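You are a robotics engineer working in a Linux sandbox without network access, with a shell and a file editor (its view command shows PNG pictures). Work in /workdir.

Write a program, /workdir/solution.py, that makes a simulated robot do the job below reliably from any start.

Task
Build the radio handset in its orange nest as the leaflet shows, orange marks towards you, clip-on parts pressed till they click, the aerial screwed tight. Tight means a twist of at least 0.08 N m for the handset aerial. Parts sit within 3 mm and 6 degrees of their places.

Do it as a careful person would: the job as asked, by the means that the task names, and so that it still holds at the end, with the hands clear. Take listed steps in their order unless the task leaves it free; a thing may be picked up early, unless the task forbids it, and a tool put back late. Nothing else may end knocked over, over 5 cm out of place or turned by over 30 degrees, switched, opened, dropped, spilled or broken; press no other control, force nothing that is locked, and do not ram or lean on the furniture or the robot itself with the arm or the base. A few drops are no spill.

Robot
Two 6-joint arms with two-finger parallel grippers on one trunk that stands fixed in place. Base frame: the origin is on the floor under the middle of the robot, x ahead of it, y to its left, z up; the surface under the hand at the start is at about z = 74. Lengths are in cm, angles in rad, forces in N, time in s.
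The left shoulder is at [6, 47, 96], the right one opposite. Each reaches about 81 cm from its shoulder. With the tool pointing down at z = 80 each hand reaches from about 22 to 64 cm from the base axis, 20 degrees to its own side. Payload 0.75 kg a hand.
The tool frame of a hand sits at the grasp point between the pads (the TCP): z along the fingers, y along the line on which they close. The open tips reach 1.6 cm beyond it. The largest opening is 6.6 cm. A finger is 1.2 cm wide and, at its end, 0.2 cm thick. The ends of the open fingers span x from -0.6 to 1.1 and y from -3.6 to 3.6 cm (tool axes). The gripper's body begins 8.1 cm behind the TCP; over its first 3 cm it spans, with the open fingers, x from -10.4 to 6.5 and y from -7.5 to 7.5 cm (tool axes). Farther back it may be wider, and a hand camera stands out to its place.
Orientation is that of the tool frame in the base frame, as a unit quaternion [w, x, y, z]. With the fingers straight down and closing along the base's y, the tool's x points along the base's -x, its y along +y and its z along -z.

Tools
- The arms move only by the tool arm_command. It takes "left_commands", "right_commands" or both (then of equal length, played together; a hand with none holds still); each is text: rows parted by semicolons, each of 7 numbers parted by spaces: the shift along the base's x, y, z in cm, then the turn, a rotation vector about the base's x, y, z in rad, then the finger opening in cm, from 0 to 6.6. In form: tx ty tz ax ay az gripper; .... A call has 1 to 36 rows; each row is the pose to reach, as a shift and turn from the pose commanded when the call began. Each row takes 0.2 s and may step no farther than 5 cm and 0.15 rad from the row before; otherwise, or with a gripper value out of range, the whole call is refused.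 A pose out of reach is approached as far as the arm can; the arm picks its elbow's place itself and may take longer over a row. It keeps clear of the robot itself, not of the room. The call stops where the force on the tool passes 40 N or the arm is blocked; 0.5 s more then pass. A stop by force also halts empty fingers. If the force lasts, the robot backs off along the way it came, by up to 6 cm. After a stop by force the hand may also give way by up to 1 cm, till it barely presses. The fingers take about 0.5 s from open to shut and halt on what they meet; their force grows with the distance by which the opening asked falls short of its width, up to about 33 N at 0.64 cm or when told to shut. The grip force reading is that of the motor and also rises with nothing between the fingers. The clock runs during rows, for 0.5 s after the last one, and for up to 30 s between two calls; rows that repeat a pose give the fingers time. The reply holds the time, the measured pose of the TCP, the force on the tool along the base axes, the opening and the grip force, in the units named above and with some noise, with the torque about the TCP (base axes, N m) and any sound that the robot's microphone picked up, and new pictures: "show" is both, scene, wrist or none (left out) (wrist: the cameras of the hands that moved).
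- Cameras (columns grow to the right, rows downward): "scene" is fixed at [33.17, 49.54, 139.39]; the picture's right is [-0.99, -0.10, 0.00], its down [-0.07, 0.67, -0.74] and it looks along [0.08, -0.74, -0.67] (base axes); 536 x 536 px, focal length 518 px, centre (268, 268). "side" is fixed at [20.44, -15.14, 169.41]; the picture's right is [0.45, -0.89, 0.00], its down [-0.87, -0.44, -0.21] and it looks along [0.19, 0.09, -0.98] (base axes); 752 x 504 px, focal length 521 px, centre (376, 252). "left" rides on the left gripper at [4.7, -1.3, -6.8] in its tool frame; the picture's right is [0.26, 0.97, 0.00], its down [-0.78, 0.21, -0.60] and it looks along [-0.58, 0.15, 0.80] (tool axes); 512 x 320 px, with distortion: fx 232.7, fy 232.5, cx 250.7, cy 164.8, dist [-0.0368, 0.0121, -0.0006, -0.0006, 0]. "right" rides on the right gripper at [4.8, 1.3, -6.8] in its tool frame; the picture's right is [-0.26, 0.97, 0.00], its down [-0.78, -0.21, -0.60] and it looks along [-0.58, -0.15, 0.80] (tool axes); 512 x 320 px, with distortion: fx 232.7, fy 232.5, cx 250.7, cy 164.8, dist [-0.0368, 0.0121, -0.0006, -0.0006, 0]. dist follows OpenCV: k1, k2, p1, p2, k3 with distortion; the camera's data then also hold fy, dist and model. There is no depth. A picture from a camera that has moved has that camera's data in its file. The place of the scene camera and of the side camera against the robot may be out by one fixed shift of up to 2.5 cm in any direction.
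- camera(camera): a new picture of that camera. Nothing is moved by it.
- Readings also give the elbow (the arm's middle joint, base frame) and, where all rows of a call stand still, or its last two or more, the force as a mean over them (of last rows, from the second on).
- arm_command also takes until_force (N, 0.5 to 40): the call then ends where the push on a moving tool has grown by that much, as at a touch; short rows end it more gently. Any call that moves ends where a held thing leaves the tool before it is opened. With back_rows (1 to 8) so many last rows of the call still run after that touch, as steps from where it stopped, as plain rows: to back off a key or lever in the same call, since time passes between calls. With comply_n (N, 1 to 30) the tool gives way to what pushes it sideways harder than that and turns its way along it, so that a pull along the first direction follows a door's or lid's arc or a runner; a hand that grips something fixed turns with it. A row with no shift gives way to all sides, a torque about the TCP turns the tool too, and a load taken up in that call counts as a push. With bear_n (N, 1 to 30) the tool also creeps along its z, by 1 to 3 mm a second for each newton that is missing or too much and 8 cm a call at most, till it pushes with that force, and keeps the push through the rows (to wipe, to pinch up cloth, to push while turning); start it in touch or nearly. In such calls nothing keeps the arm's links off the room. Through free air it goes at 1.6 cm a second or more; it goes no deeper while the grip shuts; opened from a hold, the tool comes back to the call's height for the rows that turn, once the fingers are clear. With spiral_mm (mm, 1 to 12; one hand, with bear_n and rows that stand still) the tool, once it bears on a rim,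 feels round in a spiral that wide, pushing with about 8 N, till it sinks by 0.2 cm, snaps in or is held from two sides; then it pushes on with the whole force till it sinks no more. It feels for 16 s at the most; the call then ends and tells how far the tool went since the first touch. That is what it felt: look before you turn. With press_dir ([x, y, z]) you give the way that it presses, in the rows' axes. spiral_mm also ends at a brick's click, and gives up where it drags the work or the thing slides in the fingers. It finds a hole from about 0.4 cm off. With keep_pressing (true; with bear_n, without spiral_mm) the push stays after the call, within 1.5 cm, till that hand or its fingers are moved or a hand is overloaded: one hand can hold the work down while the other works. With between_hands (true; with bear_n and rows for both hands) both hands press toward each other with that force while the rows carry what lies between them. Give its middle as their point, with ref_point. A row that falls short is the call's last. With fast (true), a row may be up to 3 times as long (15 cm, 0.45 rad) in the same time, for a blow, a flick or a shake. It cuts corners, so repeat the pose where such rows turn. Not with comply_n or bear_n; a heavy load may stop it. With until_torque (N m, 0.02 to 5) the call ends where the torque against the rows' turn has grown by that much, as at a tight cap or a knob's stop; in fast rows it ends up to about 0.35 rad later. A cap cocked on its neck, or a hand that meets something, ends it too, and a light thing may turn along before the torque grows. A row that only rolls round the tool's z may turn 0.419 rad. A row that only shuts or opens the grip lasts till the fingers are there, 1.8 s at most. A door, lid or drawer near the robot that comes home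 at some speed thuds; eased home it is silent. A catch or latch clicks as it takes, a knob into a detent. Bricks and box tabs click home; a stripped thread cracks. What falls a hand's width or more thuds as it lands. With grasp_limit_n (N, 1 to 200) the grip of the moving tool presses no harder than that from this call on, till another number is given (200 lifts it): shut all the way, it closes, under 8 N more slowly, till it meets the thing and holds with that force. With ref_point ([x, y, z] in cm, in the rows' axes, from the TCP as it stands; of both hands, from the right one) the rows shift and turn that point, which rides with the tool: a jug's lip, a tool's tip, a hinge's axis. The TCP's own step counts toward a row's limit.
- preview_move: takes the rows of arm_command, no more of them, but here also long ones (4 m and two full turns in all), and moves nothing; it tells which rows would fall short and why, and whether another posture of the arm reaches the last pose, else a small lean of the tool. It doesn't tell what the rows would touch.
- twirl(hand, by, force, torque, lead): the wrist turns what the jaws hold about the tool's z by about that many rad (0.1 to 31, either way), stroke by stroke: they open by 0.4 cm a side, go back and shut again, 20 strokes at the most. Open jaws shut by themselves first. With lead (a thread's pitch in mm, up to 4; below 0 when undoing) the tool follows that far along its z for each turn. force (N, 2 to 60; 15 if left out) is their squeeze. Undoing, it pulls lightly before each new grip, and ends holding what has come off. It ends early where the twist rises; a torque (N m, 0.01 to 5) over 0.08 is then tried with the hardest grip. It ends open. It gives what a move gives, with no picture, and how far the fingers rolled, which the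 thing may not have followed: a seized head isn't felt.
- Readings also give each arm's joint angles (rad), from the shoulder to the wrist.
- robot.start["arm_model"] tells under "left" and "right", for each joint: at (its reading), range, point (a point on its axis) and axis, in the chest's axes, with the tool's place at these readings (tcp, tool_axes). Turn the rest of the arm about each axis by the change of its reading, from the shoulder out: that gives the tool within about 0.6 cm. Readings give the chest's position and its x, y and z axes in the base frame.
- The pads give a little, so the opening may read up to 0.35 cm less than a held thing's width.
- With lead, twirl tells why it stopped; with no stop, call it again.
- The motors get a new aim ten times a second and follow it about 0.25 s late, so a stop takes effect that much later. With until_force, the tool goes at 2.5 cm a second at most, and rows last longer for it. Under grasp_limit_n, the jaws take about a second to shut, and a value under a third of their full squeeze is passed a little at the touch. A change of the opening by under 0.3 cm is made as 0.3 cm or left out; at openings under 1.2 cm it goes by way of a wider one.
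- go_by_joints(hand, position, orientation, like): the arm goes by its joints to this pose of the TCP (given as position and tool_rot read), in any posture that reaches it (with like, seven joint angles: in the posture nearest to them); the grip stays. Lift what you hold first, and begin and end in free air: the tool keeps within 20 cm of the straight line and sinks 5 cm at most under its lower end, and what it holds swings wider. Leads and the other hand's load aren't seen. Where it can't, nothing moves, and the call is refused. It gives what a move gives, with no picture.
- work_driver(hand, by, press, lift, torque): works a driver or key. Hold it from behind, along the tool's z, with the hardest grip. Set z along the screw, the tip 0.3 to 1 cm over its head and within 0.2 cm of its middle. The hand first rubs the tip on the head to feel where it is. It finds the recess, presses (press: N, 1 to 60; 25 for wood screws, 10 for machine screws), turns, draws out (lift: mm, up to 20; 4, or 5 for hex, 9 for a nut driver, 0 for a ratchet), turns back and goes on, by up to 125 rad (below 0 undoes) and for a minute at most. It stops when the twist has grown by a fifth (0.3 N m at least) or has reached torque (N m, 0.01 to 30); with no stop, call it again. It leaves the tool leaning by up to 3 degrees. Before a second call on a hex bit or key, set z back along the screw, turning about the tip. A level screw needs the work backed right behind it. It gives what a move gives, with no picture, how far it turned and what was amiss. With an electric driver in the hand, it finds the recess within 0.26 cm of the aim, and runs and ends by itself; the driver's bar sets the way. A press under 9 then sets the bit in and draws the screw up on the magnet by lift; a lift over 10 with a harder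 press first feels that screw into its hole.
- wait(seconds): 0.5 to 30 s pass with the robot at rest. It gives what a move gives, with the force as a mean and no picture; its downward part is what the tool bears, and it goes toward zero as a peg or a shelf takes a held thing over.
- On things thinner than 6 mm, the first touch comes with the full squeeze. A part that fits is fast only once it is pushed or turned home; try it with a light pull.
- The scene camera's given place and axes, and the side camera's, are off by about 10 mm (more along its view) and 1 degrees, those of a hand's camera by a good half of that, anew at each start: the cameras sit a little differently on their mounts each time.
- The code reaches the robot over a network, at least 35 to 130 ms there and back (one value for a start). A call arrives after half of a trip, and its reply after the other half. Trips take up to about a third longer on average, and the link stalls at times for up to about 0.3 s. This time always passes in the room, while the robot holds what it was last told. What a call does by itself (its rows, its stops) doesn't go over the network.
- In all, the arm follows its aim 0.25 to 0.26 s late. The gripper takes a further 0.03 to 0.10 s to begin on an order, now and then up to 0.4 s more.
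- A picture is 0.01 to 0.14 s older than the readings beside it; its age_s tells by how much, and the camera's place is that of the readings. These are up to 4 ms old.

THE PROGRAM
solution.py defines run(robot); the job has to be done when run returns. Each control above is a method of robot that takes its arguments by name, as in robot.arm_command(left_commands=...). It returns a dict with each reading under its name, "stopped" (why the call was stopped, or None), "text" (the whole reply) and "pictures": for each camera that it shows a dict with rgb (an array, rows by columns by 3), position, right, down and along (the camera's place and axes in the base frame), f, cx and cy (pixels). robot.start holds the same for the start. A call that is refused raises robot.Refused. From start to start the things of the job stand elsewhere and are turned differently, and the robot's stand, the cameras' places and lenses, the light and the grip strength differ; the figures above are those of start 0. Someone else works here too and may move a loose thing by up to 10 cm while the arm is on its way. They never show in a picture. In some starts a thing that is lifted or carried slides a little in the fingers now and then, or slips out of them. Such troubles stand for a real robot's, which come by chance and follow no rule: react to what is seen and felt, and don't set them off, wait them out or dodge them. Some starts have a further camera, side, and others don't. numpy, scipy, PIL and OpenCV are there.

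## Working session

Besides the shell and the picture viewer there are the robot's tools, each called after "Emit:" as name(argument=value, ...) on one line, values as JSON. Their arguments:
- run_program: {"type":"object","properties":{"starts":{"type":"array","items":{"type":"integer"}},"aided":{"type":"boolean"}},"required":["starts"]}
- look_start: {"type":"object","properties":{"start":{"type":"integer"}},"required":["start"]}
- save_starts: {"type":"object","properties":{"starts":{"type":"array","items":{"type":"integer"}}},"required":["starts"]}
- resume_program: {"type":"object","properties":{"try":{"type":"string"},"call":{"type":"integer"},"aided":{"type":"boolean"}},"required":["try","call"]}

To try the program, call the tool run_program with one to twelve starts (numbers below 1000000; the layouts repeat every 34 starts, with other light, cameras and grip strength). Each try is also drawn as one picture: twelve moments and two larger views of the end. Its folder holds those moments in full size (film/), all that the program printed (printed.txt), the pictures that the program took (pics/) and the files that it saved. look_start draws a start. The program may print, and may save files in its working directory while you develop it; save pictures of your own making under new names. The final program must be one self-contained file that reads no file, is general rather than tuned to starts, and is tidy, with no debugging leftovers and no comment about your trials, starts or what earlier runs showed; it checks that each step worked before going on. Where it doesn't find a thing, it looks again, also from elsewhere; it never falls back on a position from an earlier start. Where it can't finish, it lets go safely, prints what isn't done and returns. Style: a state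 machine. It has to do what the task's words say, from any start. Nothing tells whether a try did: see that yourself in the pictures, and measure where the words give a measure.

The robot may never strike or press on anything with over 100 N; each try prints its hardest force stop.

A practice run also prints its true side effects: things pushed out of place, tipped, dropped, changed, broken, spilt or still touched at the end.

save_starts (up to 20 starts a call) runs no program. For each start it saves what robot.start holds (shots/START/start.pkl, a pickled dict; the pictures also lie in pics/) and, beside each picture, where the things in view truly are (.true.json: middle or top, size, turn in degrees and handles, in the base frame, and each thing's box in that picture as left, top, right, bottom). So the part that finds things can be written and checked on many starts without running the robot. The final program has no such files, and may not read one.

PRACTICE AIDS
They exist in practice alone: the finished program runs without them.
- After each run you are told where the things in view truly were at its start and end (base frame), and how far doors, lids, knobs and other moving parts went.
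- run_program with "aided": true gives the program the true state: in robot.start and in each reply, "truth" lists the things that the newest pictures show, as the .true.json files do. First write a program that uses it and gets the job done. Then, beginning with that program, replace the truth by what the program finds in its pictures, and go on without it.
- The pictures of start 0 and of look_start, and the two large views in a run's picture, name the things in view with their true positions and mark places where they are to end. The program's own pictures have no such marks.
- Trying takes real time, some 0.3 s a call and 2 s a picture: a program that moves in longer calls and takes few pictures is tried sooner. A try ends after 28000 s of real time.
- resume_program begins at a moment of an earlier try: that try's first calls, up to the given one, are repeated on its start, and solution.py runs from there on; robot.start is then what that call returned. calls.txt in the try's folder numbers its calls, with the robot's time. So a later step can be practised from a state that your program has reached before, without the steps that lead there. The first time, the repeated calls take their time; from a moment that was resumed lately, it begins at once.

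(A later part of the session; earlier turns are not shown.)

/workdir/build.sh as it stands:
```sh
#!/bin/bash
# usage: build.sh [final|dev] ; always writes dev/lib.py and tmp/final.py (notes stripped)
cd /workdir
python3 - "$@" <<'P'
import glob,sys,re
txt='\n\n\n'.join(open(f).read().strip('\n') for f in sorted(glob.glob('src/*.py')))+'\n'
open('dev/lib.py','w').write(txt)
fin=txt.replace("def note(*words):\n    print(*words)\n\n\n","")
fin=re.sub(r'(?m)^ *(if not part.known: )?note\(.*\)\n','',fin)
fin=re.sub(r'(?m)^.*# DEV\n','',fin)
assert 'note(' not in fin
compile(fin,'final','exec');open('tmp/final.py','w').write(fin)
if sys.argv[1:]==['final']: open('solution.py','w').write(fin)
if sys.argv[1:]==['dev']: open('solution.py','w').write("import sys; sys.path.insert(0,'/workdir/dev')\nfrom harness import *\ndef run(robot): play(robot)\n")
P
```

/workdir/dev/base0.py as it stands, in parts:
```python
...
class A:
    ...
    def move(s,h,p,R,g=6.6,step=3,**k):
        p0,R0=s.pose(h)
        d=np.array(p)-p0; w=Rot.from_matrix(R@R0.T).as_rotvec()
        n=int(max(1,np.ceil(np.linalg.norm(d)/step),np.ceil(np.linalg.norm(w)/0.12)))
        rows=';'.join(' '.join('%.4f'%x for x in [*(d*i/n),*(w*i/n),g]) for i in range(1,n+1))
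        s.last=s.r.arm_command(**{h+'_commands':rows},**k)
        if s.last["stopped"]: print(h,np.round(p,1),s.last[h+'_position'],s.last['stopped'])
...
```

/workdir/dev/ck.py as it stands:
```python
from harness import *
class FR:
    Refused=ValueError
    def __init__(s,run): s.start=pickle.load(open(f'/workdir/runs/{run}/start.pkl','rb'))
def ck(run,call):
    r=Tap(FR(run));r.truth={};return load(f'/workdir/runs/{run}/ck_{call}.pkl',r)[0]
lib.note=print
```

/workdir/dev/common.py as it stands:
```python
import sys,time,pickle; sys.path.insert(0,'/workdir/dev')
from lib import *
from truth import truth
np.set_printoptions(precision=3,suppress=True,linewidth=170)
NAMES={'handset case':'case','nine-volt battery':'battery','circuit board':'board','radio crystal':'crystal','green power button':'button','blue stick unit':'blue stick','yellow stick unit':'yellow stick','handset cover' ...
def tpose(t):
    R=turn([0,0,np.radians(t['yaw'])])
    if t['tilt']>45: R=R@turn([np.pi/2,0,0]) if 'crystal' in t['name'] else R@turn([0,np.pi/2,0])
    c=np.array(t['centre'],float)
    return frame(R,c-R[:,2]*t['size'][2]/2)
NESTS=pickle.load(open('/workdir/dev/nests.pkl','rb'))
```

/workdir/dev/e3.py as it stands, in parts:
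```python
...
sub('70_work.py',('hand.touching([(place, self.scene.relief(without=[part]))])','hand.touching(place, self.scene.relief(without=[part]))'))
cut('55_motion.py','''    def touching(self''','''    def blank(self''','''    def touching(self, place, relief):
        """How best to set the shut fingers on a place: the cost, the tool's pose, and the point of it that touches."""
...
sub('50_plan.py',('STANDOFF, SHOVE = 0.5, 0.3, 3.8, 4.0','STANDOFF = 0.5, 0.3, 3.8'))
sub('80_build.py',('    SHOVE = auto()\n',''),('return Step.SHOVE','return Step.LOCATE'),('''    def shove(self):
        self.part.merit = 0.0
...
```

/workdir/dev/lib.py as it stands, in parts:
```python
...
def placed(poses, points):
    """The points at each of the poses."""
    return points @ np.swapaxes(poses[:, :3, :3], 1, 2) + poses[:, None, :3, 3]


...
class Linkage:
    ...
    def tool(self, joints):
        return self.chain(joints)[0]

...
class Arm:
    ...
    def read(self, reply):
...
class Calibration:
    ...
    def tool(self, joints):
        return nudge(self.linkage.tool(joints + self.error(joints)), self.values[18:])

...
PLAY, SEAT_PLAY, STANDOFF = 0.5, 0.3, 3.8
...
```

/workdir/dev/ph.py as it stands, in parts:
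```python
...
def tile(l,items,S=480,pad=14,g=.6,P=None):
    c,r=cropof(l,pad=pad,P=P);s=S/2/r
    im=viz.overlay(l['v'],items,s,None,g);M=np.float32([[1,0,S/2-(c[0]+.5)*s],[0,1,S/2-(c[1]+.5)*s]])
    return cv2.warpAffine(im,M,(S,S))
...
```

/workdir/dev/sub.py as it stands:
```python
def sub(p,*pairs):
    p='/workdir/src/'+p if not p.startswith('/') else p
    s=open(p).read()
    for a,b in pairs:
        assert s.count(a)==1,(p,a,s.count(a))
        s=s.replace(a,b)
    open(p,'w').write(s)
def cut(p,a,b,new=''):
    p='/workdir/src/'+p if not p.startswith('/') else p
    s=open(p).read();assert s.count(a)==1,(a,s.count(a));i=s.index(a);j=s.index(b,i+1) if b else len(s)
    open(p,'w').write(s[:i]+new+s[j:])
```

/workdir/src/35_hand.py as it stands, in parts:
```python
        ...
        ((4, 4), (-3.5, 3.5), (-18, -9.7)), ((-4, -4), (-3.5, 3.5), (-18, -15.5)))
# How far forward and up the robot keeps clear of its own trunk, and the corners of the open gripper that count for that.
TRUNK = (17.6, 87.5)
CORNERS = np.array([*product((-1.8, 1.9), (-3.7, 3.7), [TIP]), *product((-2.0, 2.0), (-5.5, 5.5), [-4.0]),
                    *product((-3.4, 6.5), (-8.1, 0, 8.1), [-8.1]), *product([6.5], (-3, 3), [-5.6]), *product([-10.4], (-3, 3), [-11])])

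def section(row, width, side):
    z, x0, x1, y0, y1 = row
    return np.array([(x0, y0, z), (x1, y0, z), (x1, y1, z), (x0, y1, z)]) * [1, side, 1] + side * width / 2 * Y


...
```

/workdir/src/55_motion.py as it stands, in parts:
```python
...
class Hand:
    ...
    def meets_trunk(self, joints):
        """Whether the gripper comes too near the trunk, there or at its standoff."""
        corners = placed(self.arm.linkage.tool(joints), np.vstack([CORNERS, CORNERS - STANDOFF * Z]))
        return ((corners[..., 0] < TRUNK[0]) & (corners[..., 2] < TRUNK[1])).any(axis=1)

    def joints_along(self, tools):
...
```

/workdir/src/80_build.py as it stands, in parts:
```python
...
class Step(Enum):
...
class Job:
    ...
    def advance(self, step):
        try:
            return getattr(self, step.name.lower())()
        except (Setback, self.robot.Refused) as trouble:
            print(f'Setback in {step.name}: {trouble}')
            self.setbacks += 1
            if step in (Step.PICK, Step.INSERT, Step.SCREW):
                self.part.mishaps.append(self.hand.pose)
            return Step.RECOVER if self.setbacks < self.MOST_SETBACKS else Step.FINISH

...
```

```bash
cd /workdir/dev; grep -n "TRUNK\|CORNERS" ../src/*.py; cat plansim.py; cp -r ../src ../tmp/src_058; python3 - <<'P'
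from sub import *
cut('35_hand.py','# How far forward and up the robot keeps clear','def section','''# How far forward and up the trunk reaches, and the balls round the gripper (x, y, z, radius) that the robot keeps clear of it.
TRUNK = np.array([18.3, 83.3])
BALLS = np.array([*product([0.3], (-2.5, 2.5), [-1.4], [1.9]), *product([0.1], (-3.1, 3.1), [-4.2], [2.4]),
                  *product([-0.3], (-4.3, 4.3), [-8.2], [2.7]), (5.6, 0, -7.6, 0.5), (-8, 0, -10.8, 2.6), (-0.4, 0, -14.2, 4.1),
                  (0.7, 0, -19.8, 4.1)])


''')
sub('55_motion.py',('''        corners = placed(self.arm.linkage.tool(joints), np.vstack([CORNERS, CORNERS - STANDOFF * Z]))
        return ((corners[..., 0] < TRUNK[0]) & (corners[..., 2] < TRUNK[1])).any(axis=1)
''','''        balls = placed(self.arm.linkage.tool(joints), np.vstack([BALLS[:, :3], BALLS[:, :3] - STANDOFF * Z]))
        return (np.linalg.norm(np.maximum(0, balls[..., ::2] - TRUNK), axis=-1) < np.tile(BALLS[:, 3], 2) + 1.3).any(axis=1)
'''))
sub('80_build.py',('''                self.part.mishaps.append(self.hand.pose)
''','''                self.part.mishaps.append(self.part.pose @ self.move.reach if step is Step.PICK else self.hand.pose)
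'''))
P
cd ..; ./build.sh
```

```text
../src/35_hand.py:14:TRUNK = (17.6, 87.5)
../src/35_hand.py:15:CORNERS = np.array([*product((-1.8, 1.9), (-3.7, 3.7), [TIP]), *product((-2.0, 2.0), (-5.5, 5.5), [-4.0]),
../src/55_motion.py:52:        near = np.isfinite(cost) & (tools[:, 0, 3] < TRUNK[0] + 24)
../src/55_motion.py:58:        corners = placed(self.arm.linkage.tool(joints), np.vstack([CORNERS, CORNERS - STANDOFF * Z]))
../src/55_motion.py:59:        return ((corners[..., 0] < TRUNK[0]) & (corners[..., 2] < TRUNK[1])).any(axis=1)
from common import *
import lib,os
class FR:
    def __init__(s,k): s.start=pickle.load(open(f'/workdir/shots/{k}/start.pkl','rb'))
def setup(s,seed=0):
    w=Worker(FR(s));sc=w.scene;rng=np.random.default_rng(s+100*seed)
    OFF=shift(*eval(os.environ.get('OFF','0,0,0')));sc.nest.local=OFF@frame(turn(-np.pi/2*Z),(*NESTS[s][:2],74));T={NAMES[n]:t for n,t in truth(s).items() if n in NAMES}
    for p in sc.parts:
        P=tpose(T[p.name])
        if p.name=='button' or 'stick' in p.name: P=spun(P,rng.uniform(0,6.28),np.array(T[p.name]['centre'])) if seed else P
        if seed: P=shift(*rng.normal(0,.12,2))@P
        sc.lay(p,OFF@P);p.last_seen=p.middle
    for h in w.hands.values(): h.arm.joints=h.joints_for(frame(DOWN,(40,15*SIDES[h.side],85)))
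    return w
def sim(s,seed=0):
    w=setup(s,seed);sc=w.scene;F=Foreman(sc,w.hands);out=[];t=time.time();N=Counter()
    for k in range(45):
        if not F.loose(): break
        p,ch=F.next_moves({q for q in sc.parts if N[q]>3});N[p]+=1
        if not ch: out.append('FAIL:'+p.name);break
        m=ch[0];ab=''.join(x[:3] for x in p.name.split())[:6]
        if len(ch)==1 and p.joint=='thread' and not p.caught: p.local=p.seat.copy();p.caught=True;continue
        if len(ch)==1: p.local=p.seat.copy();p.fitted=True
        else: sc.lay(p,m.target)
        if m.cost>6 or len(ch)>1 and p is not F.loose()[0] or len(ch)>2 or not m.grasp.hold.firm: out.append('%s%s%s%d'%(ab,'' if len(ch)==1 else '>' if p is F.loose()[0] else '*','' if m.grasp.hold.firm else '!',m.cost))
    print(s,os.environ.get('OFF',''),'n=%d %ds'%(k,time.time()-t),' '.join(out),flush=True)
if __name__=='__main__':
    for s in sys.argv[2:]: sim(int(s),int(sys.argv[1]))
```

```bash
cd /workdir; cat > dev/wid.py <<'P'
import glob,re,collections
import numpy as np
rows=collections.defaultdict(list)
for d in sorted(glob.glob('/workdir/runs/0[4-9]*')):
    try: notes=open(d+'/notes.txt').read();rep=open(d+'/replies.txt').read()
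    except: continue
    calls={}
    for b in rep.split('\n# ')[1:]:
        n=int(b.split()[0]);calls[n]={k:float(v) for k,v in re.findall(r'(left|right)_width: (\S+)',b)}
        calls[n]['F']={k:float(v) for k,v in re.findall(r'(left|right)_wrist_force: \[\S+, \S+, (\S+)\]',b)}
        calls[n]['G']={k:float(v) for k,v in re.findall(r'(left|right)_gripper_force: (\S+)',b)}
        calls[n]['h']='heard' in b
    st=[(m.group(1),m.group(2),int(m.group(3))) for m in re.finditer(r'== (\w+) (.*) call (\d+)',notes)]
    for (s,p,a),(s2,_,b) in zip(st,st[1:]):
        if s!='INSERT' or a not in calls: continue
        side=max(calls[a]['G'],key=lambda k:calls[a]['G'][k]*(calls[a][k]>0.3))
        ws=[(calls[n][side],calls[n]['F'][side],calls[n]['h']) for n in range(a+1,b+1) if n in calls and side in calls[n] and calls[n]['G'][side]>25]
        if not ws: continue
        w=np.array(ws);base=np.median(w[:3,0]);dev=w[:,0]-base
        rows[p].append((dev.max(),dev[-1],w[dev.argmax(),1],w[:,2].any(),d[-12:],s2))
for p,v in rows.items():
    v.sort(reverse=True);print(p,len(v),[(round(float(a),2),round(float(b),2),int(c),bool(h),d,s) for a,b,c,h,d,s in v[:5] if a>0.015])
P
python3 dev/wid.py
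```

```text
case 29 [(0.04, 0.0, 3, False, '/040_start87', 'RELEASE')]
battery 29 []
board 28 []
crystal 68 [(0.06, 0.06, 32, False, '058_start120', 'TURN_OVER'), (0.04, 0.04, 20, False, '049_start103', 'TURN_OVER'), (0.02, 0.02, 19, False, '/044_start76', 'TURN_OVER'), (0.02, 0.02, 4, False, '049_start130', 'TURN_OVER'), (0.02, 0.0, 28, False, '/044_start88', 'TURN_OVER')]
button 28 []
blue stick 26 [(0.04, 0.04, 20, True, '049_start107', 'RELEASE'), (0.02, 0.02, 29, False, '/044_start76', 'RELEASE'), (0.02, 0.02, 20, True, '053_start111', 'RELEASE')]
yellow stick 25 []
cover 25 [(0.03, 0.0, 2, True, '049_start107', 'RELEASE')]
aerial 34 []
lens 24 [(0.04, 0.04, 8, True, '053_start109', 'RELEASE')]
blue cap 24 []
yellow cap 25 []
```

```bash
cd /workdir/dev; (OPENBLAS_NUM_THREADS=1 timeout 560 python3 plansim.py 0 0 1 2 3 4 5 6 7 8 9 10 11 12 13 14 15 16 > ../tmp/ps_a.txt 2>&1 &) ; OPENBLAS_NUM_THREADS=1 timeout 560 python3 plansim.py 0 17 18 19 20 21 22 23 24 25 26 27 28 29 30 31 32 33 > ../tmp/ps_b.txt 2>&1; cat ../tmp/ps_a.txt ../tmp/ps_b.txt
```

```text
0  n=13 26s boa10 cry11 but6 yelsti6
1  n=16 37s yelcap*1 cry7
2  n=16 29s cry7
3  n=16 26s cry7 yelsti9 cov>!19
4  n=15 25s cry7 but8 cov6 blucap7
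5  n=16 41s cry13 cov>!9 aer8
6  n=16 35s cry7 yelsti8 cov>!8
7  n=16 30s cry7
8  n=20 40s len*3 blucap*1 cry7 but>!5
9  n=16 42s cry7 cov>!8
10  n=19 78s aer*2 bat*!14 blucap*4 cry8 but>6 blusti7 aer7
11  n=14 30s cry7 blusti7
12  n=16 42s cry9
13  n=16 41s cry7
17  n=14 29s cry11 but6
18  n=15 27s cry8 but8
19  n=17 38s cry7 yelsti>6 blucap8
20  n=17 42s blusti*2 but*13 cry7 but6 yelsti7
21  n=17 42s cry7
22  n=18 46s cry7 blusti>!6 cov>!10
23  n=16 31s cry9 cov>!15 aer7
24  n=14 15s cry7
25  n=16 28s cry7 yelsti>!10
26  n=16 47s cry9 but6 blusti6 cov>!10
27  n=16 42s cry9 cov>!13 aer8
28  n=16 39s yelcap*8 cry8 blusti9 cov8
29  n=15 36s cry7 but8 blusti6
30  n=16 39s bat6 cry7 blucap8
```

```bash
cd /workdir; for r in 058_start117 058_start132 053_start116; do echo "=== $r"; awk '/^== .* crystal/,/^== LOCATE button/' runs/$r/notes.txt | grep -v "\[v\| see \|miss \[\|LOCATE\|vantage\|== PLAN\|find " | cut -c1-130 | head -80; done
```

```text
=== 058_start117
   inspect crystal 0.74 0.69 0.69 [-0.01 -1.56 -0.    0.68  0.03  0.76]
   inspect crystal 0.77 0.72 0.72 [-0.01  1.58  0.01 -0.75 -0.2   0.74]
   plan crystal [('right', 1.2, 0), ('right', 8.8, -53)]
== PICK crystal call 68 t 280 cpu 134
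== LAY crystal call 74 t 314 cpu 137
   inspect crystal 0.64 0.57 0.57 [-2.24  0.01 -2.2  -0.95  0.09  0.79]
   inspect crystal 0.69 0.62 0.62 [-2.22  0.   -2.22 -0.93  0.04  0.69]
   plan crystal [('right', 1.2, 0), ('right', 8.9, -53)]
== PICK crystal call 81 t 335 cpu 149
== LAY crystal call 86 t 352 cpu 151
   inspect crystal 0.75 0.67 0.67 [ 2.22 -0.   -2.22  0.68  0.09  0.68]
   inspect crystal 0.69 0.67 0.67 [ 2.23  0.01  2.21 -0.73  0.05  0.57]
   plan crystal [('right', 9.1, -53)]
== PICK crystal call 93 t 370 cpu 157
== INSERT crystal call 98 t 382 cpu 159
   peck [0. 0.] [0.09 0.02 0.27] [ 0.07 -0.06 -0.02] [ 0.6 -0.4  7.5] False 1.18
   press 16 [ 0.09 -0.07 -0.03] [-1.  -3.9 16. ] False
   press 22 [ 0.1  -0.08 -0.05] [ 1.7  3.8 23.4] False
   press 28 [ 0.12 -0.09 -0.08] [ 1.6  0.2 28.1] False
   press 33 [ 0.12 -0.1  -0.08] [-0.8 -4.1 35.1] False
== TURN_OVER crystal call 105 t 398 cpu 163
   inspect crystal 0.69 0.76 0.76 [ 2.22  0.   -2.21  0.75 -0.03  0.72]
   inspect crystal 0.79 0.77 0.77 [ 3.14 -0.01  0.01 -0.15  0.54  1.46]
   plan crystal [('right', 1.2, 0), ('right', 8.8, -53)]
== PICK crystal call 113 t 420 cpu 182
== LAY crystal call 118 t 443 cpu 184
   inspect crystal 0.68 0.58 0.58 [-2.22  0.01 -2.21 -0.95  0.06  0.78]
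   inspect crystal 0.69 0.65 0.65 [ 0.02 -0.01 -3.13 -0.15  0.44  0.12]
   plan crystal [('right', 8.9, -53)]
== PICK crystal call 125 t 464 cpu 197
== INSERT crystal call 130 t 483 cpu 199
   peck [0. 0.] [ 0.   -0.02  0.29] [ 0.08 -0.07  0.07] [2.2 1.2 8.4] False 1.18
   press 16 [ 0.1  -0.08  0.04] [ 0.2  0.3 14.2] False
   press 22 [ 0.1  -0.08  0.03] [-0.8 -0.7 22.7] False
   press 28 [ 0.15 -0.06 -0.01] [-1.5 -0.6 29.7] False
   press 33 [ 0.16 -0.07 -0.02] [-2.  -2.1 35.7] False
== TURN_OVER crystal call 137 t 499 cpu 201
   inspect crystal 0.71 0.77 0.77 [ 3.13 -0.03  0.01 -0.09  0.46  1.47]
   inspect crystal 0.75 0.77 0.77 [-0.01  0.01  3.12 -0.16  0.5   0.06]
   plan crystal [('right', 12.1, 45)]
== PICK crystal call 145 t 520 cpu 219
== INSERT crystal call 150 t 543 cpu 222
   peck [0. 0.] [0.02 0.12 0.35] [0.04 0.12 0.33] [2.  2.5 8.5] False 1.18
   peck [0. 0.] [ 0.11 -0.08  0.31] [ 0.07 -0.11 -0.02] [1.7 2.9 7.2] False 1.18
   press 16 [ 0.08 -0.12 -0.06] [ 0.1  0.2 16.3] False
   press 22 [ 0.06 -0.12 -0.06] [-1.4 -1.4 23.3] False
   press 28 [ 0.08 -0.12 -0.07] [ 0.8  1.6 29. ] False
   press 33 [ 0.06 -0.13 -0.08] [-2.  -3.2 34.7] False
== TURN_OVER crystal call 159 t 564 cpu 224
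   inspect crystal 0.74 0.77 0.77 [-0.01 -3.11 -0.   -0.13 -0.12  1.6 ]
   inspect crystal 0.46 0.52 0.52 [-0.02  1.62 -0.   -0.79 -0.06  0.78]
   plan crystal [('right', 9.1, -53)]
== PICK crystal call 168 t 595 cpu 242
== INSERT crystal call 173 t 616 cpu 243
   peck [0. 0.] [0.11 0.2  0.51] [0.14 0.2  0.48] [-2.7 -4.1 11.5] False 1.18
   peck [0. 0.] [ 0.23 -0.05  0.57] [0.15 0.01 0.27] [1.  0.6 7.4] False 1.18
   HEARD snap
   press 16 [ 0.16 -0.02  0.14] [-1.6 -3.3 16.4] True
== RELEASE crystal call 179 t 632 cpu 246
   seated off [ 0.   -0.    0.   -0.02 -0.02  0.03]
== VERIFY crystal call 182 t 636 cpu 247
>> The crystal is fitted.
   truth [47.8, -8.0, 77.7] 89.0 0
=== 058_start132
   inspect crystal 0.94 0.61 0.61 [-0.01 -1.59  0.01  0.79  0.18  0.58]
   inspect crystal 0.84 0.72 0.72 [ 0.01  3.12  0.01 -0.06  0.02  1.45]
   plan crystal [('right', 1.3, 7), ('left', 7.5, 45)]
== PICK crystal call 72 t 295 cpu 121
== LAY crystal call 77 t 313 cpu 122
   inspect crystal 0.77 0.68 0.68 [-0.01  1.57 -0.   -0.71  0.04  0.65]
   inspect crystal 0.77 0.7 0.7 [ 0.01  1.57  0.   -0.66  0.25  0.75]
   plan crystal [('left', 7.7, 45)]
== PICK crystal call 84 t 333 cpu 128
== INSERT crystal call 90 t 351 cpu 129
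   peck [0. 0.] [0.07 0.06 0.19] [ 0.06  0.08 -0.01] [-0.6  2.5  7.7] False 1.19
   press 16 [ 0.07  0.09 -0.04] [-0.8  3.1 14.7] False
   press 22 [ 0.09  0.09 -0.06] [ 1.5 -2.2 23.3] False
   press 28 [ 0.1   0.08 -0.09] [ 2.2 -3.2 26.4] False
   press 33 [ 0.11  0.08 -0.1 ] [ 2.7 -2.4 33.5] False
== TURN_OVER crystal call 97 t 367 cpu 132
   inspect crystal 0.87 0.69 0.69 [ 0.01 -0.01 -0.    0.15  0.    0.2 ]
   inspect crystal 0.68 0.7 0.7 [-0.   -1.57  0.    0.83  0.1   1.06]
   plan crystal [('left', 7.6, 45)]
== PICK crystal call 105 t 394 cpu 142
== INSERT crystal call 110 t 410 cpu 145
   peck [0. 0.] [ 0.11 -0.26  0.58] [ 0.1  -0.22  0.51] [-0.6  2.1  8.5] False 1.19
   peck [0. 0.] [0.02 0.02 0.44] [ 0.07 -0.    0.4 ] [ 2.4 -2.5  8.1] False 1.19
   peck [-0.02  0.  ] [0.01 0.03 0.19] [0.02 0.08 0.11] [ 3.3 -1.9  8.9] False 1.19
   press 16 [0.03 0.09 0.08] [-2.   3.  14.6] False
   press 22 [0.03 0.09 0.06] [ 1.1  0.4 20.9] False
   press 28 [-0.    0.09 -0.05] [ 1.4 -1.6 25.4] False
   press 33 [ 0.01  0.09 -0.09] [ 3.1 -4.9 32. ] False
== TURN_OVER crystal call 121 t 437 cpu 148
   inspect crystal 0.51 0.36 0.36 [-3.14 -0.05 -0.   -0.11 -0.11  1.37]
   inspect crystal 0.68 0.43 0.43 [-3.14 -0.03  0.    0.13 -0.08  1.35]
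   inspect crystal 0.6 0.43 0.43 [-3.14 -0.05  0.02  0.04 -0.06  1.66]
   plan crystal [('left', 8.6, 37), ('left', 7.3, 45)]
== PICK crystal call 130 t 467 cpu 174
>> Setback in PICK: the left arm was stopped: out of reach
== RECOVER crystal call 132 t 492 cpu 176
   plan crystal [('left', 10.9, 37), ('left', 7.3, 45)]
== PICK crystal call 134 t 494 cpu 192
>> Setback in PICK: the fingers did not close on the crystal
== RECOVER crystal call 141 t 527 cpu 193
   inspect crystal 0.0 0.44 0.19 [-0.4  -2.    1.99 -0.7  -1.89  1.  ]
   inspect crystal 0.0 0.62 0.34 [-1.36 -0.89  0.88 -0.44 -3.01  1.35]
   plan crystal [('left', 7.3, 45)]
== PICK crystal call 144 t 537 cpu 197
== INSERT crystal call 150 t 550 cpu 198
   peck [0. 0.] [-0.05 -0.35  0.63] [-0.03 -0.35  0.61] [ 4.2 -3.   8.1] False 1.17
   peck [0. 0.] [ 0.06 -0.09  0.38] [ 0.08 -0.09  0.34] [ 0.3  0.3 10.8] False 1.17
   HEARD snap
   press 16 [ 0.05 -0.04  0.24] [-1.5  2.8 14.8] True
== RELEASE crystal call 156 t 566 cpu 201
   seated off [-0.   -0.   -0.   -0.01  0.02  0.  ]
== VERIFY crystal call 159 t 570 cpu 202
>> The crystal is fitted.
   truth [47.8, 7.1, 77.7] 90.0 0
=== 053_start116
   inspect crystal 0.65 0.62 0.62 [-0.01 -1.55  0.01  0.64  0.11  0.82]
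   inspect crystal 0.88 0.75 0.75 [ 0.01  0.02 -0.01  0.08 -0.43  0.13]
   plan crystal [('right', 7.6, 45)]
== PICK crystal call 74 t 280 cpu 113
== INSERT crystal call 80 t 299 cpu 116
   peck [0. 0.] [0.02 0.06 0.44] [-0.03 -0.04  0.07] [-1.8 -4.7  7.8] False 1.21
   press 16 [-0.01 -0.03  0.03] [ 0.6  0.9 13.6] False
   press 22 [-0.01 -0.05 -0.02] [ 3.7  6.6 21.4] False
   press 28 [-0.01 -0.04 -0.07] [ 4.   6.9 26.3] False
   press 33 [ 0.03 -0.02 -0.1 ] [ 8.3 14.6 33.4] False
== TURN_OVER crystal call 87 t 318 cpu 119
   inspect crystal 0.63 0.54 0.09 [-1.22 -1.2   1.21  0.58  0.01  1.12]
   inspect crystal 0.52 0.5 0.07 [-1.22 -1.21  1.23  0.57 -0.13  1.19]
   inspect crystal 0.63 0.44 0.0 [-1.22 -1.2   1.21  0.53 -0.05  1.15]
   plan crystal [('right', 11.1, -53)]
== PICK crystal call 96 t 343 cpu 133
== INSERT crystal call 101 t 363 cpu 135
   peck [0. 0.] [-0.08  0.1   0.16] [-0.08  0.16  0.1 ] [3.8 7.2 7.6] False 1.21
   press 16 [-0.13  0.14  0.05] [-1.9 -4.4 15.9] False
   press 22 [-0.23  0.14 -0.12] [-0.3 -2.2 21.4] False
   press 28 [-0.29  0.15 -0.24] [ 6.   9.4 27.1] False
   press 33 [-0.47  0.14 -0.64] [ 0.  -3.9 33.8] False
== TURN_OVER crystal call 108 t 380 cpu 138
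   inspect crystal 0.62 0.74 0.28 [ 0.01  2.23 -2.2  -0.06  1.22  1.08]
   inspect crystal 0.47 0.62 0.23 [ 0.01  2.23 -2.2  -0.15  1.18  1.18]
   plan crystal [('right', 1.2, 0), ('right', 7.3, 45)]
== PICK crystal call 116 t 403 cpu 150
== LAY crystal call 121 t 419 cpu 152
   inspect crystal 0.9 0.74 0.74 [ 0.    0.04 -3.14 -0.02 -0.14  0.12]
   inspect crystal 0.54 0.63 0.63 [ 2.21 -0.02 -2.22  0.73  0.08  0.57]
   plan crystal [('right', 7.6, 45)]
== PICK crystal call 128 t 439 cpu 157
== INSERT crystal call 133 t 451 cpu 158
   peck [0. 0.] [0.02 0.15 0.51] [0.04 0.19 0.46] [-2. -5. 10.] False 1.21
   peck [0. 0.] [0.08 0.23 0.52] [0.09 0.28 0.47] [-3.4 -4.6 10.5] False 1.21
   peck [0. 0.] [-0.02 -0.08  0.53] [-0.06 -0.07  0.18] [ 6.6 10.6  6.3] False 1.21
   press 16 [-0.05 -0.07  0.13] [ 3.   5.2 14.6] False
   HEARD snap
   press 22 [-0.05 -0.03  0.03] [ 7.3 11.2 20. ] True
== RELEASE crystal call 143 t 476 cpu 161
   seated off [ 0.   -0.    0.   -0.02 -0.    0.  ]
== VERIFY crystal call 146 t 479 cpu 163
>> The crystal is fitted.
   truth [47.7, 1.9, 77.7] -89.0 0
```

```bash
cd /workdir; cat dev/tt.py; grep -n "crystal" runs/058_start117/replies.txt | head -3
```

```text
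# tt.py RUN part [from to] : truth of a part at each checkpoint
import sys,glob,re,pickle
from ck import *
run,name=sys.argv[1:3];a,b=map(int,sys.argv[3:5]) if len(sys.argv)>3 else (0,9999);last=None
for f in sorted(glob.glob(f'/workdir/runs/{run}/ck_*.pkl'),key=lambda f:int(re.findall(r'ck_(\d+)',f)[0])):
    c=int(re.findall(r'ck_(\d+)',f)[0])
    if not a<=c<=b: continue
    job=ck(run,c);t=job.robot.truth.get(name);p=job.scene.named[name]
    class U(pickle.Unpickler):
        def persistent_load(s,k): return None
    step=U(open(f,'rb')).load()[1]
    if t: print(c,step,t['centre'],t['yaw'],t['tilt'],'| belief',p.known and (p.middle-t['centre']).round(2),p.known and p.pose[:3,2].round(2),p.known and round(np.degrees(heading(p.pose))),'alike' if p.ends_alike else '')
```

```bash
cd /workdir; ls; wc -l src/*.py; cat build.sh
```

```text
build.sh
dev
pics
runs
shots
solution.py
src
start0
tmp
    16 src/00_head.py
   231 src/10_geom.py
   236 src/20_parts.py
   261 src/30_vision.py
    69 src/35_hand.py
   156 src/40_arm.py
   101 src/45_belief.py
   220 src/50_plan.py
   196 src/55_motion.py
   165 src/60_scene.py
   182 src/65_find.py
   188 src/68_look.py
   385 src/70_work.py
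    73 src/75_order.py
   221 src/80_build.py
  2700 total
#!/bin/bash
# usage: build.sh [final|dev] ; always writes dev/lib.py and tmp/final.py (notes stripped)
cd /workdir
python3 - "$@" <<'P'
import glob,sys,re
txt='\n\n\n'.join(open(f).read().strip('\n') for f in sorted(glob.glob('src/*.py')))+'\n'
open('dev/lib.py','w').write(txt)
fin=txt.replace("def note(*words):\n    print(*words)\n\n\n","")
fin=re.sub(r'(?m)^ *(if not part.known: )?note\(.*\)\n','',fin)
fin=re.sub(r'(?m)^.*# DEV\n','',fin)
assert 'note(' not in fin
compile(fin,'final','exec');open('tmp/final.py','w').write(fin)
if sys.argv[1:]==['final']: open('solution.py','w').write(fin)
if sys.argv[1:]==['dev']: open('solution.py','w').write("import sys; sys.path.insert(0,'/workdir/dev')\nfrom harness import *\ndef run(robot): play(robot)\n")
P
```

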